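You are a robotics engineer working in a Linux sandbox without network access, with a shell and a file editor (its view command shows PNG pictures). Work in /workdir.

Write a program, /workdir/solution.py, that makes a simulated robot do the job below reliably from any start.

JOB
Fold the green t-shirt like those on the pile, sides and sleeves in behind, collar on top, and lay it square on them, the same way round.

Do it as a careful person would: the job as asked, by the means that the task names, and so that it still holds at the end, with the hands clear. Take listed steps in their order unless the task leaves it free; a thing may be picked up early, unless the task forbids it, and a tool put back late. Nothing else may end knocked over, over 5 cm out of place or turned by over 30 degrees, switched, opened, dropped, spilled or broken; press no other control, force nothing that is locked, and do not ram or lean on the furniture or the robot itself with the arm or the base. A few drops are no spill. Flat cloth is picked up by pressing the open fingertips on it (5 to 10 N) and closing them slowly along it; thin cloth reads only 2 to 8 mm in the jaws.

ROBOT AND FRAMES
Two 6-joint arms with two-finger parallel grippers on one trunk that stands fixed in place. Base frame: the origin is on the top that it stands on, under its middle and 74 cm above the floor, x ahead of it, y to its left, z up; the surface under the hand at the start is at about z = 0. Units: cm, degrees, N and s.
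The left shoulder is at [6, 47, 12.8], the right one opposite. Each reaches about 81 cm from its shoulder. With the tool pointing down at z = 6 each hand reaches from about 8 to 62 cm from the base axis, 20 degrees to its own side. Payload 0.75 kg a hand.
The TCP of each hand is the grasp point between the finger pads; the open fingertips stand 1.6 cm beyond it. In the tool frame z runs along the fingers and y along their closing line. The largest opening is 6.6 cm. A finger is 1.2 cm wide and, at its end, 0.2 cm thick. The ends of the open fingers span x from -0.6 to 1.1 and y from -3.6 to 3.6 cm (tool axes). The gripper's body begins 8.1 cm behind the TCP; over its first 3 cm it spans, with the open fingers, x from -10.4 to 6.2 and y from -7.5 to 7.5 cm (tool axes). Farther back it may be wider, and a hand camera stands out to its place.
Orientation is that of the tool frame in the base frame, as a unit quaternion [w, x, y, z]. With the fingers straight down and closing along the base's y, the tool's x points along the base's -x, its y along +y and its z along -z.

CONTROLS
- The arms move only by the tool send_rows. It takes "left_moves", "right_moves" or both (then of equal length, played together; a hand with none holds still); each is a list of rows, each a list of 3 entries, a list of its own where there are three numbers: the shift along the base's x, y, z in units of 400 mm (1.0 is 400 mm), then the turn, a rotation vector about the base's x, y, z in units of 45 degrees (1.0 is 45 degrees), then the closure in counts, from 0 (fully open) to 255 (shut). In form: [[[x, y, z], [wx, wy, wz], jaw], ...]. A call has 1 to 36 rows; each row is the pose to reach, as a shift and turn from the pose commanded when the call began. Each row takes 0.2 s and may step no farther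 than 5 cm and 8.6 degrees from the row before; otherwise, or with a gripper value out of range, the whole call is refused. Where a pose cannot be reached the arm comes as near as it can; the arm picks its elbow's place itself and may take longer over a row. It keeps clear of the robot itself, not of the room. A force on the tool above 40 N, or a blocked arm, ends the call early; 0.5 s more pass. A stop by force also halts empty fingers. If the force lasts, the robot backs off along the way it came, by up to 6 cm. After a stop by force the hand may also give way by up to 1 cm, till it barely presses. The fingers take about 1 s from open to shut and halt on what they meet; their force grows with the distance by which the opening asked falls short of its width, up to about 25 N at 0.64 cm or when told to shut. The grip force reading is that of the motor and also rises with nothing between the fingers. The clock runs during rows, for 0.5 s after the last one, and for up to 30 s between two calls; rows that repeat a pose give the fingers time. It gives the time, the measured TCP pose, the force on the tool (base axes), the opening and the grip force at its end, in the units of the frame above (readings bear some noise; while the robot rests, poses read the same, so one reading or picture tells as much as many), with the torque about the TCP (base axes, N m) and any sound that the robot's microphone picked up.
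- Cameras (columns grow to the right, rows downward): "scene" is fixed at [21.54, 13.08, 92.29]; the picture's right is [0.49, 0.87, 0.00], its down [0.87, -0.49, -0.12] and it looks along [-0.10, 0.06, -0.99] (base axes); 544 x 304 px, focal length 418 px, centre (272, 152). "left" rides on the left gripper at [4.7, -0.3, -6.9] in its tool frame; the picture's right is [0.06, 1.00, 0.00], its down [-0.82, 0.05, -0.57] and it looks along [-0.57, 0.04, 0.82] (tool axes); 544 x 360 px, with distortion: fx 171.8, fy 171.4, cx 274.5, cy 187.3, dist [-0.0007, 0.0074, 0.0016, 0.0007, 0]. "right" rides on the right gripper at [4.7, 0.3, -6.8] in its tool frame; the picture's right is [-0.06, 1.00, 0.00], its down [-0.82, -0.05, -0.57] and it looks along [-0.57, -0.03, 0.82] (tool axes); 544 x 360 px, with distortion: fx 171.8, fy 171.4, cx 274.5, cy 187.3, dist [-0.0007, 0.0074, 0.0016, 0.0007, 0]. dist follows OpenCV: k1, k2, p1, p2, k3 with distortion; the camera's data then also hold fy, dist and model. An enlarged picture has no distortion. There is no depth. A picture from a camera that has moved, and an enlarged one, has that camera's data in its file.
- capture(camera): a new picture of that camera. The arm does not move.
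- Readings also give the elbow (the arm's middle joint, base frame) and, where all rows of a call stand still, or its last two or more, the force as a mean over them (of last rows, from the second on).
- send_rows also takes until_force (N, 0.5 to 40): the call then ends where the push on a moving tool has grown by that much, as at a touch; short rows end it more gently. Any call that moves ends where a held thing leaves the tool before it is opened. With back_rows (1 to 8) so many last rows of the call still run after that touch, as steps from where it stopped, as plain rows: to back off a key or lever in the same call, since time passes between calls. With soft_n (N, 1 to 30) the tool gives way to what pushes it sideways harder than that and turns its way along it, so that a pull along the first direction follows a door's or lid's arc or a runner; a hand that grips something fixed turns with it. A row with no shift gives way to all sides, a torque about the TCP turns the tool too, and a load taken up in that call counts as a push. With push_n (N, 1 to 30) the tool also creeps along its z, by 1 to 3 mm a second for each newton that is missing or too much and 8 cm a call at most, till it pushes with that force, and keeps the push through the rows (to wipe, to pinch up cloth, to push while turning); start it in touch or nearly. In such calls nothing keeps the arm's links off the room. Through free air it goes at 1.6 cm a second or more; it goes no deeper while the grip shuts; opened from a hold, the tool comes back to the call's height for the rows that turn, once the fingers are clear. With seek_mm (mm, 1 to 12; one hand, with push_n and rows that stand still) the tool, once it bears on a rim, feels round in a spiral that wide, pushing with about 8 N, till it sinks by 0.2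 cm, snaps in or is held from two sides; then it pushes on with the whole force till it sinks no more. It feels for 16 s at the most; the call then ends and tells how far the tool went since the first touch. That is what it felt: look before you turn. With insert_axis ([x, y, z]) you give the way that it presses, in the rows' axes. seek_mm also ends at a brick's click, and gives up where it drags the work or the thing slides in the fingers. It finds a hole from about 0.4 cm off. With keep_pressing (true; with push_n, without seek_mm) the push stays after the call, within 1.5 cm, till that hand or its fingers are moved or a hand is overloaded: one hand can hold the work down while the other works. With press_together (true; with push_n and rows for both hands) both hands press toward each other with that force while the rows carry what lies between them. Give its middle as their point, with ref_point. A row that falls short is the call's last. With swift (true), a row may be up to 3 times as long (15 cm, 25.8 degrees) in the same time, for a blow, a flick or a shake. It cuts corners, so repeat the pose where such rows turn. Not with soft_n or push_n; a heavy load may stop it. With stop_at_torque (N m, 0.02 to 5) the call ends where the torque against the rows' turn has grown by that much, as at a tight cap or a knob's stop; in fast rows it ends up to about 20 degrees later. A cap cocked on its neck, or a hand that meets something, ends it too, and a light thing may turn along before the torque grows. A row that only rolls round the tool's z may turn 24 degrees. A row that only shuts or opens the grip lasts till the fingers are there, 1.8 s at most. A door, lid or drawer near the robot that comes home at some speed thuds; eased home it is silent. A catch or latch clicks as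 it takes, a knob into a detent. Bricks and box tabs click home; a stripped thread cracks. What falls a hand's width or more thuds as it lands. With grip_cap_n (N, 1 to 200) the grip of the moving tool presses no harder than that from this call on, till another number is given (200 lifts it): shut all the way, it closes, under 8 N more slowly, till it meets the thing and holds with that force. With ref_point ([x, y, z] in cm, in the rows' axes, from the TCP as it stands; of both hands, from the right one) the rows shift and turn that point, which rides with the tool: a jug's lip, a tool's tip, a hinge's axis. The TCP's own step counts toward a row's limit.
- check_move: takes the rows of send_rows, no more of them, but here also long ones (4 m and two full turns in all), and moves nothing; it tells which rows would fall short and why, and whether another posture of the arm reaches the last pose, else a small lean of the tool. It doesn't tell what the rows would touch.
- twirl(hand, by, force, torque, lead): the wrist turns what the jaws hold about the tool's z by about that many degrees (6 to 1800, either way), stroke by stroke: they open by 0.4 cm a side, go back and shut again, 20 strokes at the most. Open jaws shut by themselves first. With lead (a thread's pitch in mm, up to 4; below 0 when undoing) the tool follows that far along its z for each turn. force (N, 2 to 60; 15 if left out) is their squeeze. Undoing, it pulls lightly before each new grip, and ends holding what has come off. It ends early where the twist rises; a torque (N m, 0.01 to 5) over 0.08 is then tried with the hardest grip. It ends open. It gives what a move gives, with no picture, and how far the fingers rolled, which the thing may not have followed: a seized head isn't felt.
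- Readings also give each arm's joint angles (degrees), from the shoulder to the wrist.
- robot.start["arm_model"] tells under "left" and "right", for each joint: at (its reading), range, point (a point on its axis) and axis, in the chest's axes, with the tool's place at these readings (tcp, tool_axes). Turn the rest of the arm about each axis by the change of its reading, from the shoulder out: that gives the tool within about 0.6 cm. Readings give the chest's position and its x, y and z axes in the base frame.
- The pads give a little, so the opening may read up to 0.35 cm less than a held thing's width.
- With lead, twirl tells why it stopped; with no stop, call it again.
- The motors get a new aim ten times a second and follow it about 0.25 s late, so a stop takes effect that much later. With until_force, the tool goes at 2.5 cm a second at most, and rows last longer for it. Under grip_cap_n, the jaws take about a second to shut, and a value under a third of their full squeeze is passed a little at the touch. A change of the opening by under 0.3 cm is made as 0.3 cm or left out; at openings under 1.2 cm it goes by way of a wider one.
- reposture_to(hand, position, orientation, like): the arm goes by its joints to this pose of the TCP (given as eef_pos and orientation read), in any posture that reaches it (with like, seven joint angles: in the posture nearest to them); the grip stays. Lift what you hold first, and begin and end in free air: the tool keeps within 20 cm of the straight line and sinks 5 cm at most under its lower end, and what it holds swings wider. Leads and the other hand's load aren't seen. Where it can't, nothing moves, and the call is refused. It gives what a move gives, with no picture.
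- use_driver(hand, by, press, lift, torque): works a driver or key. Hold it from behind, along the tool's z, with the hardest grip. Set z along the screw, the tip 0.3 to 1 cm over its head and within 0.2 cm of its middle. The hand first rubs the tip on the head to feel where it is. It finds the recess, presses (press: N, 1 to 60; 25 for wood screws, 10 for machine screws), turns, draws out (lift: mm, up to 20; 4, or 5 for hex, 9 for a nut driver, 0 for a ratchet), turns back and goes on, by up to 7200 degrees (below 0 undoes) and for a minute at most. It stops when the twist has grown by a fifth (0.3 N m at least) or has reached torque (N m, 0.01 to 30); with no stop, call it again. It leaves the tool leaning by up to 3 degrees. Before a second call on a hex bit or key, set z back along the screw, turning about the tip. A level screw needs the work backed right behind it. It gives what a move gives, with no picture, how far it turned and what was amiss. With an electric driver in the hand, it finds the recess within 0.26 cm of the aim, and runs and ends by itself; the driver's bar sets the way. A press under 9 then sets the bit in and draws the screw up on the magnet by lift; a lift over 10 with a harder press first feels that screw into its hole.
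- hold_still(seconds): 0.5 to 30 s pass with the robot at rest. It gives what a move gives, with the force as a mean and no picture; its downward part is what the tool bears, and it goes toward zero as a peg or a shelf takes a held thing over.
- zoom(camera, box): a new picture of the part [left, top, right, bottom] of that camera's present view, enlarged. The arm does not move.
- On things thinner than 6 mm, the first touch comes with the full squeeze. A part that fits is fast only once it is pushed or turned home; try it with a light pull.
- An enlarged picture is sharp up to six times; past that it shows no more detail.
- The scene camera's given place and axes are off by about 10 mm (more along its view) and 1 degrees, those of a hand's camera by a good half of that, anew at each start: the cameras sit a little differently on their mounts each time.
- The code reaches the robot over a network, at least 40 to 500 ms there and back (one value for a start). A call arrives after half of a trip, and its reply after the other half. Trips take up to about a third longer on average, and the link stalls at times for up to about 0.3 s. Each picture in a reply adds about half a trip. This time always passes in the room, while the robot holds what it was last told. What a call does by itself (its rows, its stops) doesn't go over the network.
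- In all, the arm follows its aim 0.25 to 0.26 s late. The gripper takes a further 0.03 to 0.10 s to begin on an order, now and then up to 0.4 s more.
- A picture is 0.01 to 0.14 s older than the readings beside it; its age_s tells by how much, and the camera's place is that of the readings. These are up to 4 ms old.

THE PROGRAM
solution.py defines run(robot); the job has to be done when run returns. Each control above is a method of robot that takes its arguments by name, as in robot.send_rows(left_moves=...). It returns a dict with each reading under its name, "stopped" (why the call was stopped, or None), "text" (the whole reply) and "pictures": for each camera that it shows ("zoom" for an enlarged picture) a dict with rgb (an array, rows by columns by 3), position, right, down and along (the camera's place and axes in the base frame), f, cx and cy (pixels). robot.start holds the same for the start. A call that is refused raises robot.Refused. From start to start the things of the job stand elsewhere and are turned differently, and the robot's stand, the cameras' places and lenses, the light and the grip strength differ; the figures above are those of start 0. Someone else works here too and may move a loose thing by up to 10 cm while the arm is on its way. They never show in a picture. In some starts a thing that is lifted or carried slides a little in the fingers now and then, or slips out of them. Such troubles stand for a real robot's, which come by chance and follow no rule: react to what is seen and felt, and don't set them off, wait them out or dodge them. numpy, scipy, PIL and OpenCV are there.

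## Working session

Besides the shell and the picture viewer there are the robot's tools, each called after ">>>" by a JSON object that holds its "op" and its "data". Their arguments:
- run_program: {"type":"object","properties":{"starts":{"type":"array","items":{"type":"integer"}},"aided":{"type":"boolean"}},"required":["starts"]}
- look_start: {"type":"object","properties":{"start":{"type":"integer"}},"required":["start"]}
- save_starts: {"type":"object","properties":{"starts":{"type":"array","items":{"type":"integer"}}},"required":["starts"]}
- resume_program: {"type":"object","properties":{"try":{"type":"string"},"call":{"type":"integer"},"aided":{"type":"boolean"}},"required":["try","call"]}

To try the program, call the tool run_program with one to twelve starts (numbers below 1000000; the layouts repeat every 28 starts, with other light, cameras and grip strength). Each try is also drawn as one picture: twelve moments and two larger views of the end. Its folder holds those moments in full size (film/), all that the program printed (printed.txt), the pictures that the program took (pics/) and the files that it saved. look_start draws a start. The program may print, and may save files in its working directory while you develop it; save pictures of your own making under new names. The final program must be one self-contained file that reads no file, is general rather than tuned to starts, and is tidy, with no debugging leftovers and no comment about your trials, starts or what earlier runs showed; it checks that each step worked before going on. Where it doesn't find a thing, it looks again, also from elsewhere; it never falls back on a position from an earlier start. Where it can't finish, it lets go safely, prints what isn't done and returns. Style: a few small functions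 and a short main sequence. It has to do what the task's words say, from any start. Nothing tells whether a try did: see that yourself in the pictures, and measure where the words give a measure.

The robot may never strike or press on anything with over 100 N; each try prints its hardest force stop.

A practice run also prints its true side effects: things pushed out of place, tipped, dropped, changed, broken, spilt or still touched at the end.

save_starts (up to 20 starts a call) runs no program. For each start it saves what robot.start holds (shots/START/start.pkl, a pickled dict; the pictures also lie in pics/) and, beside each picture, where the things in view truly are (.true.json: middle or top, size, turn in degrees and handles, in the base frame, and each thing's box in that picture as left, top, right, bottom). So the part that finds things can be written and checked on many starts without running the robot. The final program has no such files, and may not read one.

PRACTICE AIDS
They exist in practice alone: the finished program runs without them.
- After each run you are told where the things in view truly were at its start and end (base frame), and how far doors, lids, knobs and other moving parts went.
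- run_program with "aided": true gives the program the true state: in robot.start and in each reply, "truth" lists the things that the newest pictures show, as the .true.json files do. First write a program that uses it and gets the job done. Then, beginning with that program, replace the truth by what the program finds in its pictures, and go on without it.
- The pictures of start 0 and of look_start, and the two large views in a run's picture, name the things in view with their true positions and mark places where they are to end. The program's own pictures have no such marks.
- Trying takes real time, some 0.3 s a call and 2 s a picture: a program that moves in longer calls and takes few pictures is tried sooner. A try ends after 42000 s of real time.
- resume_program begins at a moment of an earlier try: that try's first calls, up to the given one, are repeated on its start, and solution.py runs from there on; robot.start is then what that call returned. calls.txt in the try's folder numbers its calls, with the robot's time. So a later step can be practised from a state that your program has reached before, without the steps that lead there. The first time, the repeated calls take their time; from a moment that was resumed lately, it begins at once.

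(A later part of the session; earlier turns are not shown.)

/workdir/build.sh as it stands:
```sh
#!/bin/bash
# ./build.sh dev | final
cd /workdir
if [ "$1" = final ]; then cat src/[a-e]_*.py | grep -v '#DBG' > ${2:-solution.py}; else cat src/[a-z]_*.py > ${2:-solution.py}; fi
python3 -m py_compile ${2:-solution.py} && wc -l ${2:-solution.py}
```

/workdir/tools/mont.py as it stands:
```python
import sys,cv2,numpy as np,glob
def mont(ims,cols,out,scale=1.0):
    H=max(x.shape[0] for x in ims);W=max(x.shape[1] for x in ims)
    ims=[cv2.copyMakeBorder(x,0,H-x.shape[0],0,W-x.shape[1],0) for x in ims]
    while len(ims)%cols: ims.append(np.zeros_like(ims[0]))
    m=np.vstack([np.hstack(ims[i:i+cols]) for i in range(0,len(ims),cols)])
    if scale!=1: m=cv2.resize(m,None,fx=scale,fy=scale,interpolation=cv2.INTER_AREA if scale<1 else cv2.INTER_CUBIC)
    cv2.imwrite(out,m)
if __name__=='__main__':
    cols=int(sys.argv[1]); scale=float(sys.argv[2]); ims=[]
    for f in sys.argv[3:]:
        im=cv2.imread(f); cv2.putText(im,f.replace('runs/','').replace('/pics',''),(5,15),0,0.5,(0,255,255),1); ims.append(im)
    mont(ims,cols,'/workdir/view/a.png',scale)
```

```bash
cd /workdir; cat src/c_find.py src/d_motion.py
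```

```text
# ---------------------------------------------------------------- places on the cloth

def stretch(outline, index, first, last):
    """The part of an outline from first to last cm beyond one of its points."""
    steps = np.arange(round(first / CELL), round(last / CELL), 1 if last > first else -1)
    return outline[(index + steps) % len(outline)]


def fit_line(points):
    """The middle and direction of a row of points, and how far they stray from straight."""
    middle = points.mean(0)
    direction = np.linalg.svd(points - middle, full_matrices=False)[2][0]
    direction *= np.sign(direction @ (points[-1] - points[0]))
    return middle, direction, abs((points - middle) @ left_of(direction)).max()


def bends(outline):
    """By how many degrees an outline turns left at each of its points."""
    span = int(2 / CELL)
    before, after = outline - np.roll(outline, span, 0), np.roll(outline, -span, 0) - outline
    return wrap(bearing(after.T) - bearing(before.T))


def find_tip(view, near=None):
    """The point that sticks out farthest on the side of a place, or else of the robot, and the way it points."""
    outline, middle = view.outline(), GRID[view.patch].mean(0)
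    view.require(outline, 0.7)
    out, towards = outline - middle, 180 if near is None else bearing(near - middle)
    index = np.argmax(np.linalg.norm(out, axis=1) * (abs(wrap(bearing(out.T) - towards)) < 50))
    view.require(stretch(outline, index, -4, 4))
    return outline[index], unit(out[index])


def find_hem(view, sleeve):
    """The hem's corner, farthest from the held sleeve, and the hem's direction from there."""
    outline = view.outline()
    length = np.linalg.norm(outline - sleeve, axis=1)
    index = np.argmax(length + 0.05 * np.minimum(bends(outline), 80))
    view.require(stretch(outline, index, -10, 10))
    middle, along, crooked = fit_line(stretch(outline, index, -1, -8))
    side_middle, side, _ = fit_line(stretch(outline, index, 1, 5))
    angle = wrap(bearing(along) - bearing(side))
    find_hem.last = length[index], angle, crooked, bearing(along) #DBG
    doubt = np.clip(50.5 - length[index], 0, 2) / 2       # a corner that lies short may be folded under
    if length[index] < 45 or abs(angle - 92) > 25 - 13 * doubt or crooked > 0.5 - 0.2 * doubt or bearing(along) > 142:
        raise Failed('the hem does not lie flat')
    return middle + along * ((side_middle - middle) @ left_of(side)) / (along @ left_of(side)), along


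def find_print(view):
    """The middle of the printed house and the direction of its roof, which points to the collar."""
    depth = clearance(view.patch)
    roof = largest_patch((depth > 1.2) & view.layer(view.picture['roof']))
    near = clearance(~roof) < 6.5
    wall = largest_patch((depth > 0.5) & near & ~view.coloured & ~roof)
    if roof.sum() * CELL ** 2 < 3 or wall.sum() * CELL ** 2 < 10:
        view.require(view.outline(), 0.97)
        raise Failed(f'the print on the {view.thing} does not show')
    return GRID[roof | wall].mean(0), unit(GRID[roof].mean(0) - GRID[wall].mean(0))


def find_shoulder(view):
    """Where the collar meets the shoulder seam on the wearer's left, and the seam's direction."""
    outline = view.outline()
    house, up = find_print(view)
    guess = house + 15.5 * up - 5.8 * left_of(up)
    score = bends(outline) - np.sum((outline - guess) ** 2, 1)
    index = np.argmax(score)
    view.require(stretch(outline, index, -10, 10))
    middle, along, crooked = fit_line(stretch(outline, index, -1.5, -9.5))
    neck = fit_line(stretch(outline, index, 1, 10))[1]
    find_shoulder.last = score[index], wrap(bearing(along) - bearing(up)), crooked, wrap(bearing(neck) - bearing(up)),np.linalg.norm(outline[index]-guess) #DBG
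    if score[index] < 20 or crooked > 0.8 or abs(wrap(bearing(neck) - bearing(up) - 90)) > 30:
        raise Failed('the shoulder does not lie flat')
    return middle + along * ((outline[index] - middle) @ along), along


def fit_sides(points, centre, up):
    """The direction of two long edges on either side of a centre, and how far to its left each of them lies."""
    for _ in range(3):
        along, across = (points - centre) @ up, (points - centre) @ left_of(up)
        edges = [across < -3, across > 3]
        if min(edge.sum() for edge in edges) < 10:
            raise Hidden('the edges of the cloth do not show')
        up = unit(up + np.mean([np.polyfit(along[edge], across[edge], 1)[0] for edge in edges]) * left_of(up))
    return up, np.array([np.median((points[edge] - centre) @ left_of(up)) for edge in edges])


def find_oblong(view, up):
    """The middle, lengthwise direction, length and width of a folded garment, and how far it sticks out of them."""
    outline, centre = view.outline(), GRID[view.patch].mean(0)
    for _ in range(2):
        along = (outline - centre) @ up
        up, sides = fit_sides(outline[abs(along) < 0.36 * np.ptp(along)], centre, up)
    along, across = (outline - centre) @ up, (outline - centre) @ left_of(up) - sides.mean()
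    inner = along[abs(across) < 0.4 * np.ptp(sides)]
    ends = np.array([np.percentile(inner[inner < 0], 30), np.percentile(inner[inner > 0], 85)])
    beyond = np.maximum(abs(along - ends.mean()) - np.ptp(ends) / 2, abs(across) - np.ptp(sides) / 2)
    return Oblong(centre + ends.mean() * up + sides.mean() * left_of(up), up, np.ptp(ends), np.ptp(sides), beyond.max())


def find_strip(view):
    """The shirt with its sides folded in, with the middle of the cross fold as its middle."""
    house, up = find_print(view)
    outline = view.outline()
    for _ in range(2):
        fold = house - (FOLD_AT - PRINT_AT) * up
        edges = outline[abs((outline - fold) @ up - 2) < 14]
        view.require(edges, 0.75)
        up, sides = fit_sides(edges[view.shows(edges)], fold, up)
    middle = fold + sides.mean() * left_of(up)
    beyond = abs((outline - middle) @ left_of(up)) - np.ptp(sides) / 2
    return Oblong(middle, up, np.ptp(outline @ up), np.ptp(sides), beyond.max())


def find_folded(view, pile):
    """The shirt on the pile; where it seems too small, a part of it may be hidden."""
    shirt = find_oblong(view, find_print(view)[1])
    view.require(view.outline(), 0.9 if shirt.length < pile.length - 1 or shirt.width < pile.width - 2.5 else 0.6)
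    return shirt


def find_pile(view):
    """The pile; a dark edge may be its shadow, so that only matters where its shape is odd."""
    pile = find_oblong(view, find_print(view)[1])
    filled = view.patch.sum() * CELL ** 2 / (pile.length * pile.width)
    if filled < 0.93 or abs(pile.width / pile.length - 0.875) > 0.04:
        view.require(view.outline())
    return pile


def find_push(before, view, centre):
    """By how much the top of the pile has shifted, and turned about a centre, between two views of one camera."""
    def top(v):
        return v.coloured & ~v.layer(v.picture['roof'])

    def bare(v):
        return clearance(~v.hidden & ~v.layer(v.picture['shirt'])) > 1

    def misfit(push):
        places = centre + turned(edge - centre - push[:2], -push[2])
        off = np.where(sample(known, places) > 0.5, sample(distance, places) / 0.4, 0.5)
        return np.r_[off / np.sqrt(1 + off ** 2), push / [3, 3, 10]]

    solid = cv2.morphologyEx(top(view).astype(np.uint8), cv2.MORPH_OPEN, np.ones((3, 3)))
    edge = GRID[(solid > 0) & (clearance(solid) < 1.1 * CELL) & bare(view)]
    known, old = bare(before), top(before)
    distance = cv2.GaussianBlur(clearance(~old) - clearance(old) + CELL * old, (0, 0), 1)
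    if len(edge) * CELL < 15:
        return np.zeros(3)
    guess = min(np.mgrid[-10:11, -10:11, -21:22:7].reshape(3, -1).T, key=lambda push: np.sum(misfit(push) ** 2))
    fit = least_squares(misfit, guess + 0.01, x_scale=[1, 1, 4])
    find_push.last = len(edge) * CELL, np.mean(abs(fit.fun[:-3]) < 0.7), np.mean(abs(misfit(np.zeros(3))[:-3]) < 0.7) #DBG
    return fit.x if np.mean(abs(fit.fun[:-3]) < 0.7) > 0.7 else np.zeros(3)

# ---------------------------------------------------------------- moving

def rows_needed(start, goal, step, turn):
    shift = np.linalg.norm((goal - start)[:, :3], axis=1)
    angle = np.maximum(np.degrees((rotation(goal) * rotation(start).inv()).magnitude()), abs(goal - start)[:, 3])
    return max(1, int(np.ceil(max(shift.max() / step, angle.max() / turn))))


def tcp(p):
    return p[:3] - rotation(p).apply([0, 0, TCP_TO_TIPS])


class Arms:
    """Both arms. A leg of a move is a dict with a pose for each moving hand, and maybe step or rows."""

    def __init__(self, robot):
        self.robot, self.reading = robot, robot.start
        self.aim = {hand: read_pose(robot.start, hand) for hand in HANDS}
        self.closure = dict.fromkeys(HANDS, 0)
        self.droop = dict.fromkeys(HANDS, 0)
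        self.mount = dict.fromkeys(HANDS)
        self.holding, self.scene_offsets = set(), []

    def at(self, hand):
        return read_pose(self.reading, hand, self.aim[hand][3])

    def opening(self, hand):
        return self.reading[hand + '_gripper_width']

    def plan(self, legs, pace=1):
        hands = [h for h in HANDS if any(h in leg for leg in legs)]
        track = [np.array([self.aim[h] for h in hands])]
        goal, change, fast = track[0], None, max(pace, 1)
        for leg in legs:
            start, goal = goal, np.array([leg.get(h, p) for h, p in zip(hands, goal)])
            count = max(leg.get('rows', 1), rows_needed(start, goal, leg.get('step', 4.6 * pace), 7.8 * fast))
            for row in np.linspace(start, goal, count + 1)[1:]:
                row, change = cleared(dict(zip(hands, row)), self.aim, change)
                STRAINS.append((strain({**self.aim, **row}).max(), stage(), row, change)) #DBG
                if strain({**self.aim, **row}).max() > 3:
                    raise Failed('there is no room for the arms')
                row = np.array(list(row.values()))
                track += list(np.linspace(track[-1], row, rows_needed(track[-1], row, 4.7 * pace, 8.4 * fast) + 1)[1:])
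        return [dict(zip(hands, row)) for row in track[1:]]

    def moves(self, rows):
        def entry(hand, p):
            shift, turn = tcp(p) - tcp(self.aim[hand]), rotation(p) * rotation(self.aim[hand]).inv()
            return [(shift / 40).tolist(), (turn.as_rotvec(degrees=True) / 45).tolist(), self.closure[hand]]

        return {h + '_moves': [entry(h, row[h]) for row in rows] for h in rows[0]}

    def can(self, *legs):
        """Whether the arms reach these legs and keep clear of the robot."""
        rows = self.plan(legs, pace=3)
        return 'fall short' not in self.robot.check_move(**self.moves(rows[-36:]))['text']

    def levelled(self, rows):
        """The rows, raised by how much more the soft arms will droop there, by their weight and friction."""
        before, raised = dict(self.droop), []
        for last, row in zip([self.aim] + rows, rows):
            for hand, p in row.items():
                reach = np.linalg.norm(p[:2] - SHOULDER[hand][:2])
                rising = np.sign(posture(hand, p)[3] - posture(hand, last[hand])[3])
                droop = reach * (ARM_SAG * reach + SHOULDER_LAG * rising)
                self.droop[hand] += np.clip(droop - self.droop[hand], -1.1, 1.1)
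            raised.append({h: shifted(p, z=self.droop[h] - before[h]) for h, p in row.items()})
        return raised

    def move(self, *legs, trust=0.6, level=False):
        """Plays the legs. The soft arms trail; trust is the share of that which later moves make up for.

        A level move goes in short stages, which keep the hands at their height.
        """
        pace, batch = (0.78, 4) if level else (1, 36)
        rows = self.plan(legs, pace)
        for _ in range(8 + 2 * len(rows) // batch):
            moves = self.moves(self.levelled(rows[:batch]) if level else rows[:batch])
            self.robot.last = rows[:batch][-1] #DBG
            self.reading = self.robot.send_rows(**moves)
            short = re.search(r'as far as the arm can: row (\d+)', self.reading['text'])
            done = int(short[1]) if short else batch
            self.aim.update(rows[:done][-1])
            share = 1 if short or self.reading['stopped'] else 0.8 if level else trust * (done >= len(rows))
            self.aim.update({h: self.aim[h] + share * (self.at(h) - self.aim[h]) for h in rows[0]})
            lost = {h for h in self.holding if self.opening(h) < 0.05}
            self.holding -= lost
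            if lost or self.reading['stopped']:
                raise Failed('the cloth slipped from the fingers' if lost else self.reading['stopped'])
            if done >= len(rows):
                return
            rows = self.plan(rows[done:], pace)
        raise Failed('the arms do not get there')

    def set_jaws(self, hands, opening, now=True):
        """Opens or shuts the fingers, at once or during the next move."""
        self.holding -= set(hands)
        self.closure.update(dict.fromkeys(hands, round(255 * (1 - opening / FULL_OPENING))))
        if now:
            self.reading = self.robot.send_rows(**self.moves([{h: self.aim[h] for h in hands}]))

    def press_and_shut(self, hands, force):
        """Presses the fingertips straight down and shuts them."""
        moves = self.moves([{h: self.aim[h] for h in hands}] * 8)
        for rows in moves.values():
            rows[-1][2] = 255
        self.reading = self.robot.send_rows(**moves, push_n=force, insert_axis=[0, 0, -1])
        self.closure.update(dict.fromkeys(hands, 255))
        self.droop.update(dict.fromkeys(hands, 0))
        self.aim.update({h: self.at(h) for h in hands})

    def picture(self, camera):
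        picture = dict(self.robot.capture(camera=camera)['pictures'][camera])
        picture.update(colour_masks(picture['rgb']))
        if camera in HANDS:
            at, opening = self.at(camera), self.opening(camera)
            if self.mount[camera] is None and opening > 4:
                self.mount[camera] = mount_error(picture, at, opening)
            if self.mount[camera] is not None:
                picture['position'] = picture['position'] + rotation(at).apply(self.mount[camera])
            picture['tips'] = at[:3] + rotation(at).apply(fingertips(opening))
        return picture


def park(arms, *hands):
    """Takes open hands up and out of the scene camera's way."""
    arms.set_jaws(hands, FULL_OPENING, now=False)
    up = {h: shifted(arms.aim[h], (max(0, 20 - arms.aim[h][0]) / 2, 0), max(0, 18 - arms.aim[h][2])) for h in hands}
    arms.move(up, {h: PARK[h] for h in hands})


def overlook(hand, spot):
    """A pose from which the hand's camera sees a spot from high up."""
    x, side = np.clip(spot[0] - 4, 4, 36), np.sign(SHOULDER[hand][1])
    nearest = abs(SHOULDER[hand][1]) - np.sqrt(36 ** 2 - (x - SHOULDER[hand][0]) ** 2)
    return pose((x, side * max(side * spot[1], nearest, 15)), 38.5, 0, np.clip(10 - 1.3 * spot[0], 0, 10), 180)


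def survey(arms, find, hand, spot, thing='shirt', z=0.5):
    """A view and what is found in it: the scene camera's or, where that is blocked, a hand's."""
    view = View(arms.picture('scene'), thing, z, arms.scene_offsets)
    for aside in (0, -7, 7, -14):
        try:
            return view, find(view)
        except Hidden:
            seen = GRID[view.patch]
            spot = seen.mean(0) if len(seen) * CELL ** 2 > 150 else spot
        arms.set_jaws([hand], FULL_OPENING, now=False)
        arms.move({hand: shifted(arms.aim[hand], z=max(0, 18 - arms.aim[hand][2]))},
                  {hand: overlook(hand, np.add(spot, (aside, 0)))})
        view = View(arms.picture(hand), thing, z)
    return view, find(view)


def level_grips(xy, yaw, lean):
    """Poses with both fingertips on the table at xy, those nearest to the wanted yaw and lean first."""
    options = [(turn, tilt) for turn in range(-60, 61, 10) for tilt in range(-36, 49, 4)]
    for turn, tilt in sorted(options, key=lambda o: 1.2 * abs(o[0]) + abs(o[1] - lean)):
        p = pose(xy, 0, yaw + turn, tilt, yaw + turn)
        lowest_edge = rotation(p).apply([0.25 + 0.85 * np.clip(tilt / 6, -1, 1), 0, 0])
        yield shifted(p, -lowest_edge[:2], -lowest_edge[2])


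def choose_grips(arms, grips):
    """For each hand the best grip that it can come down to, next to the hand before it."""
    chosen = {}
    for hand, grip in grips.items():
        for p in level_grips(*grip):
            heights = [{h: shifted(q, z=z) for h, q in {**chosen, hand: p}.items()} for z in (2, -1)]
            if all(strain(poses).max() < 0.3 for poses in heights) and arms.can(*heights):
                chosen[hand] = p
                break
        else:
            raise Failed(f'the {hand} hand cannot get there')
    return chosen


def line_up(arms, view, places, choose, heights=(7, 3), doubt=0.5):
    """Hovers over places in a view and returns the poses that meet them; choose gives poses for places as read.

    Doubt is the share of what two hands' pictures differ by along the cloth that is taken for their own error.
    """
    offsets = {h: view.expected_offset(h, xy) for h, xy in places.items()}
    for height, search in zip(heights, (7 if view.offsets else 11, 3)):
        poses = choose({h: xy - offsets[h] for h, xy in places.items()})
        far = any(np.linalg.norm((arms.aim[h] - p)[:2]) > 12 for h, p in poses.items())
        arms.move(*[{h: shifted(p, z=z) for h, p in poses.items()} for z in [height + 8] * far + [height]])
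        found = {h: register(view, arms.picture(h), offsets[h], search) for h in places}
        for h in places: say('REG', h, height, found[h].round(1)) #DBG
        if len(places) == 2:
            way = left_of(unit(places['left'] - places['right']))
            error = doubt * ((found['left'] - found['right']) @ way) * way
            found = {'left': found['left'] - error / 2, 'right': found['right'] + error / 2}
        poses, offsets = {h: shifted(p, offsets[h] - found[h]) for h, p in poses.items()}, found
    view.offsets += [(h, xy, offsets[h]) for h, xy in places.items()]
    return poses


def pinch(arms, view, grips, opening, thickness, force=6, above=1.0):
    """Picks the cloth up at places in a view; grips gives each hand's place, yaw and lean.

    Where a grip is not within the wanted thickness, the hands let go again and get out of the way.
    """
    arms.set_jaws(grips, opening, now=False)
    poses = line_up(arms, view, {h: grip[0] for h, grip in grips.items()},
                    lambda places: choose_grips(arms, {h: (xy, *grips[h][1:]) for h, xy in places.items()}))
    arms.move({'step': 1, **{h: shifted(p, z=above) for h, p in poses.items()}})
    arms.press_and_shut(grips, force)
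    say('GRASP', {h: (p.round(1).tolist(), (arms.at(h) - p)[:3].round(1).tolist(), arms.opening(h)) for h, p in poses.items()}) #DBG
    if all(thickness[0] <= arms.opening(h) <= thickness[1] for h in grips):
        arms.holding |= set(grips)
        return poses
    release(arms, grips, opening)
    park(arms, *grips)
    return None


def release(arms, hands, opening=FULL_OPENING, back=4):
    """Opens the fingers and draws them out of the cloth, back along themselves and up."""
    arms.set_jaws(hands, opening)
    arms.move({h: shifted(arms.aim[h] - np.r_[rotation(arms.aim[h]).apply([0, 0, back]), 0, 0, 0], z=8.5 - back)
               for h in hands})


def let_go(arms):
    """Sets down what the hands hold on the free part of the table, and parks them."""
    shut = [h for h in HANDS if arms.closure[h] == 255]
    arms.holding.clear()
    if shut:
        arms.move({h: np.r_[np.maximum(arms.aim[h][:2], (16, 0)), 5, arms.aim[h][3], 0, 0] for h in shut})
        release(arms, shut)
    park(arms, *HANDS)
```

```bash
cd /workdir; cat src/e_steps.py
```

```text
# ---------------------------------------------------------------- the steps

def both(x, z, y, span, lean=0, **options):
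    """A leg that holds the cloth between the hands, which lean away from their shoulders."""
    leg = dict(options)
    for hand, side in zip(HANDS, (1, -1)):
        xy = np.array([x, y + side * span / 2])
        leg[hand] = pose(xy, z, -90 * side, lean, bearing(xy - SHOULDER[hand][:2]))
    return leg


def take_sleeve(arms, near):
    """The left hand takes the sleeve that sticks out of the heap, or that it has let go near a place."""
    for _ in range(4):
        view, (tip, out) = survey(arms, lambda v: find_tip(v, near), 'left', (16, 14), z=1.5)
        if pinch(arms, view, {'left': (tip - 2.5 * out, bearing(-out), 0)}, FULL_OPENING, (0.15, 2)):
            arms.move({'left': shifted(arms.aim['left'], (4, 0), 16)}, {'left': pose((24, 10), 39, -40)})
            return
    raise Failed('the sleeve could not be picked up')


def lay_in_line(arms, shake_up):
    """Hangs the shirt from the left hand and draws it out along the table; to shake it up, heaps it first."""
    def legs(*poses):
        return [{'left': pose(p, *p[2:])} for p in poses]

    if shake_up:
        arms.move(*legs((36, 40, 24, -90), (33, 20, 22, -60), (26, 16, 12, -20), (28, 24, 7, -20), (26, 14, 39, -40)))
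    arms.move(*legs((44, -7, 56, -55)), {'rows': 4})
    snap(arms, 'scene', 'hang') #DBG
    arms.move(*legs((43, 2, 50, -62), (41, 15, 45, -70), (39.5, 28, 38, -80), (38, 39, 30, -85),
                    (38, 50, 19, -90), (38, 59, 3.4, -90)))


def take_hem(arms):
    """The right hand takes the hem near the corner that hangs lowest from the held sleeve."""
    for attempt in range(5):
        lay_in_line(arms, shake_up=attempt > 0)
        try:
            view, (corner, along) = survey(arms, lambda v: find_hem(v, arms.at('left')[:2]), 'right', (34, 10))
            spot = corner + HEM_FLAP * along - 1.7 * left_of(along)
            if pinch(arms, view, {'right': (spot, bearing(along) - 90, 0)}, NARROW, (0.2, 0.58)):
                return
        except Failed as trouble:
            say('NOTE', trouble, getattr(find_hem, 'last', '')) #DBG
            print('Laying the shirt out again:', trouble)
            park(arms, 'right')
    raise Failed('the hem could not be picked up')


def spread(arms):
    """Hangs the shirt between sleeve and hem, draws it flat and lets go of the sleeve."""
    arms.move(both(40, 16.5, 26, DIAGONAL - 2), both(51.5, 35, 14, DIAGONAL - 1, 35), {'rows': 2},
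              both(42, 25.5, 13, DIAGONAL - 0.5, 10), both(30, 14.5, 10, DIAGONAL),
              {'left': pose(SLEEVE_SPREAD, 2.4, -90), 'right': pose(np.subtract(SLEEVE_SPREAD, (0, DIAGONAL)), 8, 90)})
    release(arms, ['left'])
    arms.move({'left': pose((24, 40), 20, -90)}, {'left': PARK['left']})


def take_shoulder(arms):
    """The left hand takes the shoulder on the side where the right one holds the hem."""
    for _ in range(3):
        view, (neck, along) = survey(arms, find_shoulder, 'left', (34, 15))
        spot = neck + SHOULDER_FLAP * along - 1.5 * left_of(along)
        span = np.linalg.norm(spot - view.expected_offset('left', spot) - arms.at('right')[:2])
        say('NOTE span', span.round(1)) #DBG
        if span < SIDE - 8.5:
            raise Failed('the shirt is not spread out')
        if pinch(arms, view, {'left': (spot, wrap(bearing(along) + 45) - 135, 0)}, NARROW, (0.2, 0.8)):
            return
    raise Failed('the shoulder could not be picked up')


def fold_sides(arms, pile_cells):
    """Hangs the shirt by one fold line and lays it down in an S beside the pile, so that both sides lie behind."""
    up = heading(STRIP_BEARING)
    across = left_of(up)
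    clear = (pile_cells @ across + np.where(pile_cells[:, 0] < STRIP_X + 6, 6.5, 3)).max()
    corner = np.array([STRIP_X, max(STRIP_Y, (clear - STRIP_X * across[0]) / across[1])])

    def leg(aside, height, share=0, back=0, span=SIDE, lean=0, **options):
        """Both hands so far aside of the fold line and so high, plus a share of the width for each."""
        for hand, end in zip(HANDS, (1, -1)):
            xy = corner + (SIDE / 2 + end * span / 2 - back) * up + (aside + share * WIDTH[hand]) * across
            options[hand] = pose(xy, height + max(share, 0) * WIDTH[hand], STRIP_BEARING - 90 * (1 + end),
                                 lean * (hand == 'right'), STRIP_BEARING + 90)
        return options

    arms.move(leg(6, 23, span=SIDE - 4), leg(1, 43, span=SIDE - 1), leg(-10, 43, back=3), {'rows': 3}, trust=0)
    snap(arms, 'scene', 'sidehang') #DBG
    arms.move(leg(-9, 35.5, back=3), leg(10, 28.5), leg(-4, 1.9, 1, step=3), leg(0, 0.6, 1, step=3),
              leg(0, 2.5, 0.5, lean=30, step=3), leg(0, 2.9, 0.15, lean=30, step=3),
              leg(0, 1.4, lean=30, step=2), trust=0)
    release(arms, HANDS, NARROW)
    park(arms, *HANDS)


def trail(length, height):
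    """How far behind the hands the end of a cloth of this length lies that they drag at this height."""
    lying = np.linspace(0.01, length - height, 200)
    sag = FRICTION * lying
    i = np.argmin(abs(lying + np.sqrt(height ** 2 + 2 * height * sag) - length))
    return lying[i] + sag[i] * np.arccosh(1 + height / sag[i])


def drop_poses(places, pile):
    """Poses with the fingertips just over the pile, the left hand reaching round the robot's post."""
    turn = bearing(pile.up)
    return cleared({'left': pose(places['left'], PILE_TOP + DROP, turn - 102, 38, turn - 105),
                    'right': pose(places['right'], PILE_TOP + DROP, turn + 80, 22, turn + 180)})[0]


def line(poses, up):
    """Gives legs that lie so far ahead of these poses and so much higher."""
    return lambda ahead, z, step=3: dict(step=step, **{h: shifted(p, ahead * up, z) for h, p in poses.items()})


def midway(poses):
    return np.mean([p[:2] for p in poses.values()], 0)


def apart(poses, span):
    """These poses, moved along the line between them till they are span cm apart."""
    across = unit((poses['left'] - poses['right'])[:2])
    return {h: np.r_[midway(poses) + side * span / 2 * across, poses[h][2:]] for h, side in zip(HANDS, (1, -1))}


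def swung(poses, angle, shift, pivot=0):
    """These poses, turned about a pivot that is given from their middle, and then shifted."""
    centre = midway(poses) + pivot
    return {h: np.r_[centre + shift + turned(p[:2] - centre, angle), p[2], p[3] + angle, turned(p[4:], angle)]
            for h, p in poses.items()}


def off_the_base(pile, middle):
    """A small shift away from the right arm's base, where that is close to a pile with this middle."""
    axes, half = np.array([pile.up, left_of(pile.up)]), np.array([pile.length, pile.width]) / 2
    base = axes @ (SHOULDER['right'][:2] - middle)
    away = (np.clip(base, -half, half) - base) @ axes
    return np.interp(np.linalg.norm(away) - BASE_RADIUS, [0, 1.5, 4], [1.2, 0.5, 0]) * unit(away)


def hover_over_pile(arms, view, pile, sides):
    """Finds the poses in which the hands are to end, so far to the left of the pile's middle line."""
    across = left_of(pile.up)
    places = {h: pile.middle - 3 * pile.up + s * across for h, s in sides.items()}
    arms.set_jaws(HANDS, WIDE, now=False)
    arms.move({'left': pose((26, -2), 20, -100), 'right': pose((28, -32), 20, 70)})
    drops = line_up(arms, view, places, lambda read: drop_poses(read, pile), [5], doubt=0.3)
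    say('DROPS', {h: p.round(1).tolist() for h, p in drops.items()}, sides, strain(drops).max().round(2)) #DBG
    arms.move({h: shifted(p, (8, 0), 10) for h, p in drops.items()})
    shift = off_the_base(pile, pile.middle + drops['right'][:2] - places['right']) + LEAD_ASIDE * across
    say('NOTE shift', (shift @ pile.up).round(2), (shift @ across).round(2)) #DBG
    return swung(drops, LEAD_TURN + LEAD_SHARE * bearing(pile.up), shift + (3 - FOLD_BACK) * pile.up)


def take_strip(arms, sides):
    """Both hands pinch all plies of the strip on its cross fold, so far to the left of its middle line."""
    for force in (6, 8, 9, 10):
        view, strip = survey(arms, find_strip, 'left', (30, 15), z=1)
        wanted = {h: (strip.middle + s * left_of(strip.up), bearing(strip.up) - 90 * np.sign(s), 28)
                  for h, s in sides.items()}
        grips = pinch(arms, view, wanted, WIDE, (0.45 if force < 10 else 0.15, 2), force, above=1.5)
        if grips:
            return {h: np.r_[p[:2], arms.at(h)[2] - 0.4, p[3:]] for h, p in grips.items()}, strip
    raise Failed('the strip could not be picked up')


def follow_pile(arms, drops, pile, before):
    """Legs on the line to the drop poses, which move along with the top of the pile if that has been pushed."""
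    push = find_push(before, View(arms.picture('scene'), 'pile', before.z), pile.middle)
    say('NOTE push', push.round(1)) #DBG
    push *= np.interp(np.linalg.norm(push / [1, 1, 4]), [0.7, 1.5, 3, 4], [0, 0.7, 0.7, 1])
    return line(swung(drops, push[2], push[:2], FOLD_BACK * pile.up), turned(pile.up, push[2]))


def before_pile(drops, pile):
    """Poses on the line to the drop poses, as far in front of the pile as the left hand reaches."""
    for room in (5, 4, 3, 2):
        front = {h: shifted(p, (FOLD_BACK + pile.length / 2 + room) * pile.up, LOW - p[2]) for h, p in drops.items()}
        if np.linalg.norm(front['left'][:2] - SHOULDER['left'][:2]) < LEFT_REACH:
            break
    return front


def curl_hem(arms, grips, strip, goal, limit):
    """Lifts the strip's middle, draws the hem up and goes back over it; both ends stay down and keep the sides in.

    Returns the way that the collar then faces: up to a limit, so that the shirt slides a little backward to its goal.
    """
    stroke = trail(HANG, LOW) + CURL
    out = np.clip(goal[0] + stroke, *PEEL_X) - midway(grips)[0]
    way = goal - midway(grips) - (out - stroke) * strip.up
    turn = max(min(bearing(way) + 90 + CRAB, limit) - bearing(strip.up), 0)
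    for ahead, z, angle in (0.35 * out, 0.55 * LOW, 0), (out, LOW, turn + 7), (out - stroke, LOW, turn):
        arms.move(line(swung(grips, angle, 0), strip.up)(ahead, z), level=True)
        if z == LOW: snap(arms, 'scene', 'lifted' if ahead == out else 'flipped') #DBG
    return bearing(strip.up) + turn


def slide_to_pile(arms, grips, strip, drops, pile):
    """Slides the shirt sideways on its curled hem, and turns it round the pile's corner."""
    front, corner = before_pile(drops, pile), pile.width / 2 * left_of(pile.up)
    facing = curl_hem(arms, grips, strip, midway(front), min(20, bearing(pile.up) + 42))
    say('NOTE facing', np.round(facing), bearing(pile.up).round()) #DBG
    arms.move(swung(front, max(facing - bearing(pile.up), 0), 0, corner), level=True)
    snap(arms, 'scene', 'slid') #DBG
    arms.move(front, level=True)


def draw_onto_pile(arms, drops, pile, before):
    """Draws both halves over the pile's edge till the hem is on top, then lays the fold down and lets go."""
    def leg(height):
        return over(HANG - trail(HANG, height), height - DROP)

    arms.robot.label = 'front' #DBG
    over = follow_pile(arms, drops, pile, before)
    arms.move(over(FOLD_BACK + 6, RIDE - DROP), level=True)
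    snap(arms, 'scene', 'edge') #DBG
    arms.move(leg(RIDE), level=True)
    arms.robot.label = 'ride' #DBG
    over = follow_pile(arms, drops, pile, before)
    arms.move(leg(7), over(0, 0), level=True)
    arms.move(over(0, 0))
    snap(arms, 'scene', 'placed') #DBG
    release(arms, HANDS, 3, back=8)
    arms.move({h: shifted(arms.aim[h], (14, 0), 7) for h in HANDS},
              {'left': pose((30, 14), 26, -60), 'right': pose((36, -38), 24, 40)})
    park(arms, *HANDS)


def fold_lengthwise(arms):
    """Makes a strip of the shirt, beside the pile and front up; begins anew where a step fails."""
    view, pile = survey(arms, find_pile, 'right', (16, -22), 'pile', PILE_TOP - 0.6)
    park(arms, 'right')
    sleeve = None
    for _ in range(ROUNDS):
        try:
            take_sleeve(arms, sleeve)
            take_hem(arms)
            sleeve = SLEEVE_SPREAD
            spread(arms)
            take_shoulder(arms)
            sleeve = None
            fold_sides(arms, GRID[view.patch] - view.expected_offset('right', pile.middle))
            strip = survey(arms, find_strip, 'left', (30, 15), z=1)[1]
            say('STRIP', strip) #DBG
            if abs(strip.width - pile.width) > 4 or strip.sticks_out > 3.5:
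                raise Failed('the sides are not folded in')
            return strip
        except Failed as trouble:
            say('NOTE anew:', trouble); snap(arms, 'scene', 'anew') #DBG
            print('Beginning anew:', trouble)
            if arms.holding == {'left'}:
                sleeve = arms.at('left')[:2]
            let_go(arms)
    raise Failed('the sides of the shirt are not folded in')


def lay_on_pile(arms, strip):
    """Folds the strip across on its way onto the pile."""
    before = View(arms.picture('scene'), 'pile', PILE_TOP - 0.6)
    view, pile = survey(arms, find_pile, 'right', (16, -22), 'pile', before.z)
    say('PILE', pile) #DBG
    half = strip.width / 2 - INSET
    end = pile.middle - FOLD_BACK * pile.up - view.expected_offset('right', pile.middle)
    room = next((r for r in np.arange(half, 3, -0.25)
                 if np.linalg.norm(end - r * left_of(pile.up) - SHOULDER['right'][:2]) > BASE_RADIUS + 5), 3)
    sides = {'left': half, 'right': -room}
    drops = hover_over_pile(arms, view, pile, sides)
    park(arms, *HANDS)
    grips, strip = take_strip(arms, sides)
    span = np.linalg.norm((grips['left'] - grips['right'])[:2]) - SLACK
    slide_to_pile(arms, apart(grips, span), strip, apart(drops, span), pile)
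    draw_onto_pile(arms, apart(drops, span), pile, before)
    return pile


def check_result(arms, pile):
    """The shirt has to be of the pile's size, point the same way and cover it."""
    view, shirt = survey(arms, lambda v: find_folded(v, pile), 'right', pile.middle, z=PILE_TOP + 1.5)
    uncovered = clearance(~view.patch)[largest_patch(view.patch | view.layer(view.picture['pile']))].max()
    say('RESULT', shirt, wrap(bearing(shirt.up) - bearing(pile.up)).round(), uncovered) #DBG
    if max(abs(shirt.length - pile.length), abs(shirt.width - pile.width), shirt.sticks_out + 0.5) > 2.5:
        raise Failed('the shirt is on the pile, but not folded to its size')
    if uncovered > 3 or abs(wrap(bearing(shirt.up) - bearing(pile.up))) > 10:
        raise Failed('the shirt does not lie square on the pile')
    print(f'The shirt lies on the pile, folded to {shirt.length:.1f} by {shirt.width:.1f} cm.')


def run(robot):
    arms = Arms(robot)
    try:
        park(arms, *HANDS)
        for hand in HANDS:
            arms.picture(hand)      # finds each camera's place from its open fingertips
        pile = lay_on_pile(arms, fold_lengthwise(arms))
        snap(arms, 'scene', 'end') #DBG
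        check_result(arms, pile)
    except (Failed, robot.Refused) as trouble:
        say('FAILED', trouble); snap(arms, 'scene', 'failed') #DBG
        print('Not done:', trouble)
        with suppress(Failed, robot.Refused):
            let_go(arms)
        arms.set_jaws(HANDS, FULL_OPENING)
```

```bash
cd /workdir; ls runs | tail -30; for s in 308 314 312; do echo == $s; cat runs/024_start$s/printed.txt; ls runs/024_start$s runs/024_start$s/pics | head -80 | tr '\n' ' '; done; cat dev/t_final.py
```

```text
022_start57
022_start61
022_start78
022_start79
022_start82
022_start95
023_start282
023_start283
023_start285
023_start287
023_start289
023_start292
023_start293
023_start294
023_start296
023_start298
023_start304
023_start305
024_start308
024_start309
024_start312
024_start314
024_start316
024_start318
024_start319
024_start325
024_start329
024_start330
024_start331
024_start335
== 308
Laying the shirt out again: the hem does not lie flat
Not done: the shirt is on the pile, but not folded to its size
runs/024_start308: calls.txt film film.png pics printed.txt solution.py  runs/024_start308/pics: 000_left.json 000_left.png 000_right.json 000_right.png 000_scene.json 000_scene.png 002_left.json 002_left.png 003_right.json 003_right.png 004_scene.json 004_scene.png 006_scene.json 006_scene.png 027_left.json 027_left.png 030_left.json 030_left.png 040_scene.json 040_scene.png 048_scene.json 048_scene.png 051_right.json 051_right.png 055_right.json 055_right.png 065_scene.json 065_scene.png 068_left.json 068_left.png 072_left.json 072_left.png 083_scene.json 083_scene.png 084_scene.json 084_scene.png 085_scene.json 085_scene.png 088_left.json 088_left.png 089_right.json 089_right.png 093_scene.json 093_scene.png 097_left.json 097_left.png 098_right.json 098_right.png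 102_left.json 102_left.png 103_right.json 103_right.png 120_scene.json 120_scene.png 123_scene.json 123_scene.png 132_scene.json 132_scene.png == 314
Laying the shirt out again: the hem does not lie flat
Not done: the shirt is on the pile, but not folded to its size
runs/024_start314: calls.txt film film.png pics printed.txt solution.py  runs/024_start314/pics: 000_left.json 000_left.png 000_right.json 000_right.png 000_scene.json 000_scene.png 002_left.json 002_left.png 003_right.json 003_right.png 004_scene.json 004_scene.png 006_scene.json 006_scene.png 009_left.json 009_left.png 012_left.json 012_left.png 023_scene.json 023_scene.png 031_scene.json 031_scene.png 034_right.json 034_right.png 038_right.json 038_right.png 048_scene.json 048_scene.png 051_left.json 051_left.png 055_left.json 055_left.png 067_scene.json 067_scene.png 068_scene.json 068_scene.png 069_scene.json 069_scene.png 072_left.json 072_left.png 073_right.json 073_right.png 077_scene.json 077_scene.png 081_left.json 081_left.png 082_right.json 082_right.png 086_left.json 086_left.png 087_right.json 087_right.png 095_scene.json 095_scene.png 099_left.json 099_left.png 100_right.json 100_right.png 104_left.json 104_left.png 105_right.json 105_right.png 112_scene.json 112_scene.png 116_left.json 116_left.png 117_right.json 117_right.png 121_left.json 121_left.png 122_right.json == 312
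Laying the shirt out again: the hem does not lie flat
Laying the shirt out again: the hem does not lie flat
Laying the shirt out again: the hem does not lie flat
Laying the shirt out again: the hem does not lie flat
Laying the shirt out again: the hem does not lie flat
Beginning anew: the hem could not be picked up
Laying the shirt out again: the hem does not lie flat
Laying the shirt out again: the hem does not lie flat
Laying the shirt out again: the hem does not lie flat
Laying the shirt out again: the hem does not lie flat
Laying the shirt out again: the hem does not lie flat
Beginning anew: the hem could not be picked up
Not done: the sides of the shirt are not folded in
runs/024_start312: calls.txt film film.png pics printed.txt solution.py  runs/024_start312/pics: 000_left.json 000_left.png 000_right.json 000_right.png 000_scene.json 000_scene.png 002_left.json 002_left.png 003_right.json 003_right.png 004_scene.json 004_scene.png 006_scene.json 006_scene.png 009_left.json 009_left.png 012_left.json 012_left.png 022_scene.json 022_scene.png 030_scene.json 030_scene.png 039_scene.json 039_scene.png 047_scene.json 047_scene.png 055_scene.json 055_scene.png 062_scene.json 062_scene.png 064_left.json 064_left.png 067_left.json 067_left.png 071_left.json 071_left.png 080_scene.json 080_scene.png 087_scene.json 087_scene.png 094_scene.json 094_scene.png 101_scene.json 101_scene.png 108_scene.json 108_scene.png """t_final.py out run: unaided end pictures in the frame of the pile as first seen, with measures"""
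import sys,glob,json,cv2,numpy as np,importlib.util
sys.path.insert(0,'/workdir/tools')
from mont import mont
spec=importlib.util.spec_from_file_location('s','/tmp/dev_build.py'); S=importlib.util.module_from_spec(spec); spec.loader.exec_module(S)
def load(f):
    p={k:(np.array(v,float) if isinstance(v,list) else v) for k,v in json.load(open(f)).items()}
    p['rgb']=cv2.imread(f[:-4]+'png')[...,::-1].copy(); p.update(S.colour_masks(p['rgb'])); return p
ims=[];K=9;H=18
for s in sys.argv[3].split(','):
    r=f'/workdir/runs/{sys.argv[2]}_start{s}'; fs=sorted(glob.glob(r+'/pics/*_scene.json'))
    best=None
    for f in fs[1:-3]:
        v=S.View(load(f),'pile',3.5)
        try: o=S.find_oblong(v,S.find_print(v)[1])
        except Exception: continue
        a=v.patch.sum()
        if best is None or a>best[0]: best=a,o
    pile=best[1]; p=load(fs[-1]); v=S.View(p,'shirt',5.0); up=pile.up; lf=S.left_of(up)
    g=S.find_oblong(v,up); o=(v.outline()-pile.middle)@np.array([up,lf]).T
    side=lambda lo,hi:[np.median(o[(o[:,0]>lo)&(o[:,0]<hi)&(k*o[:,1]>4),1])*k-pile.width/2 for k in (1,-1)]
    mid=o[abs(o[:,1])<8]; fr=np.percentile(mid[mid[:,0]>0,0],70)-pile.length/2; bk=-np.median(mid[mid[:,0]<0,0])-pile.length/2
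    print('%s L%2d pile %.1fx%.1f shirt %.1fx%.1f turn %3.0f out %.1f | beyond edges: front %4.1f back %4.1f  shoulders L %4.1f R %4.1f  rear L %4.1f R %4.1f'%(s,int(s)%28,pile.length,pile.width,g.length,g.width,S.wrap(S.bearing(g.up)-S.bearing(up)),g.sticks_out,fr,bk,*side(4,8),*side(-9,-5)))
    a,b=np.mgrid[H:-H:2*H*K*1j,H:-H:2*H*K*1j]
    u,w=S.project(p,np.dstack([pile.middle+a[...,None]*up+b[...,None]*lf,np.full(a.shape,5.0)]))
    im=cv2.remap(np.ascontiguousarray(p['rgb'][...,::-1]),u.astype(np.float32),w.astype(np.float32),cv2.INTER_CUBIC)
    im=np.clip(im*(190/np.percentile(p['rgb'],90))*1.25,0,255).astype(np.uint8)
    px=lambda l:(int((H-l[1])*K),int((H-l[0])*K))
    cv2.rectangle(im,px((pile.length/2,pile.width/2)),px((-pile.length/2,-pile.width/2)),(255,255,255),1)
    cv2.putText(im,s,(4,14),0,.5,(0,0,255),1); ims.append(im)
mont(ims,4,sys.argv[1])
```

```bash
cd /workdir; grep -l "Laying" runs/*/printed.txt; ls shots | tr '\n' ' '; nproc; ls dev
```

```text
runs/018_start25/printed.txt
runs/018_start27/printed.txt
runs/018_start28/printed.txt
runs/018_start35/printed.txt
runs/018_start36/printed.txt
runs/018_start8/printed.txt
runs/023_start289/printed.txt
runs/024_start308/printed.txt
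runs/024_start312/printed.txt
runs/024_start314/printed.txt
0 1 10 11 12 13 14 15 16 17 18 19 2 20 21 22 23 24 25 26 27 28 29 3 4 5 6 7 8 9 2
__pycache__
dry.py
fitbase.py
fitbase2.py
fitbase3.py
lib.py
mock.py
mock8.py
mock9.py
piles.pkl
solution009.py
t_base.py
t_crab.py
t_end.py
t_err.py
t_final.py
t_find.py
t_flaps.py
t_hem.py
t_hem2.py
t_j.py
t_push.py
t_reg.py
t_reg2.py
t_reg3.py
t_rot.py
t_seq.py
t_skew.py
t_stat.py
t_strip.py
t_track.py
t_width.py
vis.py
```

```bash
cd /workdir; ./build.sh dev /tmp/dev_build.py; cat tools/mont.py; ls runs/024_start314/pics | grep png | tr '\n' ' '; cat runs/024_start314/calls.txt | sed -n 60,175p | cut -c1-110
```

```text
1092 /tmp/dev_build.py
import sys,cv2,numpy as np,glob
def mont(ims,cols,out,scale=1.0):
    H=max(x.shape[0] for x in ims);W=max(x.shape[1] for x in ims)
    ims=[cv2.copyMakeBorder(x,0,H-x.shape[0],0,W-x.shape[1],0) for x in ims]
    while len(ims)%cols: ims.append(np.zeros_like(ims[0]))
    m=np.vstack([np.hstack(ims[i:i+cols]) for i in range(0,len(ims),cols)])
    if scale!=1: m=cv2.resize(m,None,fx=scale,fy=scale,interpolation=cv2.INTER_AREA if scale<1 else cv2.INTER_CUBIC)
    cv2.imwrite(out,m)
if __name__=='__main__':
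    cols=int(sys.argv[1]); scale=float(sys.argv[2]); ims=[]
    for f in sys.argv[3:]:
        im=cv2.imread(f); cv2.putText(im,f.replace('runs/','').replace('/pics',''),(5,15),0,0.5,(0,255,255),1); ims.append(im)
    mont(ims,cols,'/workdir/view/a.png',scale)
000_left.png 000_right.png 000_scene.png 002_left.png 003_right.png 004_scene.png 006_scene.png 009_left.png 012_left.png 023_scene.png 031_scene.png 034_right.png 038_right.png 048_scene.png 051_left.png 055_left.png 067_scene.png 068_scene.png 069_scene.png 072_left.png 073_right.png 077_scene.png 081_left.png 082_right.png 086_left.png 087_right.png 095_scene.png 099_left.png 100_right.png 104_left.png 105_right.png 112_scene.png 116_left.png 117_right.png 121_left.png 122_right.png 129_scene.png 133_left.png 134_right.png 138_left.png 139_right.png 155_scene.png 159_scene.png 168_scene.png 60 129.8 s send_rows
61 129.9 s capture
62 130.1 s check_move
63 130.2 s check_move
64 134.0 s send_rows
65 134.1 s capture
66 134.3 s capture
67 134.6 s check_move
68 134.7 s check_move
69 136.0 s send_rows
70 136.1 s capture
71 136.3 s capture
72 137.5 s send_rows
73 141.1 s send_rows
74 143.3 s send_rows
75 144.4 s send_rows
76 148.3 s send_rows
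77 148.4 s capture
78 148.7 s check_move
79 148.8 s check_move
80 152.6 s send_rows
81 152.7 s capture
82 152.9 s capture
83 153.2 s check_move
84 153.3 s check_move
85 154.5 s send_rows
86 154.6 s capture
87 154.9 s capture
88 156.0 s send_rows
89 163.0 s send_rows
90 165.3 s send_rows
91 166.3 s send_rows
92 170.6 s send_rows
93 170.7 s capture
94 170.9 s check_move
95 171.1 s check_move
96 175.1 s send_rows
97 175.2 s capture
98 175.4 s capture
99 175.7 s check_move
100 175.8 s check_move
101 176.6 s send_rows
102 176.7 s capture
103 177.0 s capture
104 178.1 s send_rows
105 181.9 s send_rows
106 184.2 s send_rows
107 185.2 s send_rows
108 189.3 s send_rows
109 189.4 s capture
110 189.6 s check_move
111 189.7 s check_move
112 193.6 s send_rows
113 193.7 s capture
114 194.0 s capture
115 194.2 s check_move
116 194.3 s check_move
117 195.1 s send_rows
118 195.2 s capture
119 195.5 s capture
120 196.7 s send_rows
121 200.3 s send_rows
122 201.7 s send_rows
123 203.2 s send_rows
124 204.4 s send_rows
125 205.8 s send_rows
126 206.8 s send_rows
127 208.3 s send_rows
128 209.8 s send_rows
129 211.3 s send_rows
130 212.7 s send_rows
131 214.2 s send_rows
132 215.4 s send_rows
133 215.5 s capture
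134 218.1 s send_rows
135 218.9 s send_rows
136 220.3 s send_rows
137 220.4 s capture
138 222.9 s send_rows
139 223.8 s send_rows
140 224.6 s send_rows
141 230.2 s send_rows
142 231.2 s send_rows
143 234.5 s send_rows
144 237.6 s send_rows
145 237.7 s capture
146 238.8 s send_rows
147 239.6 s send_rows
```

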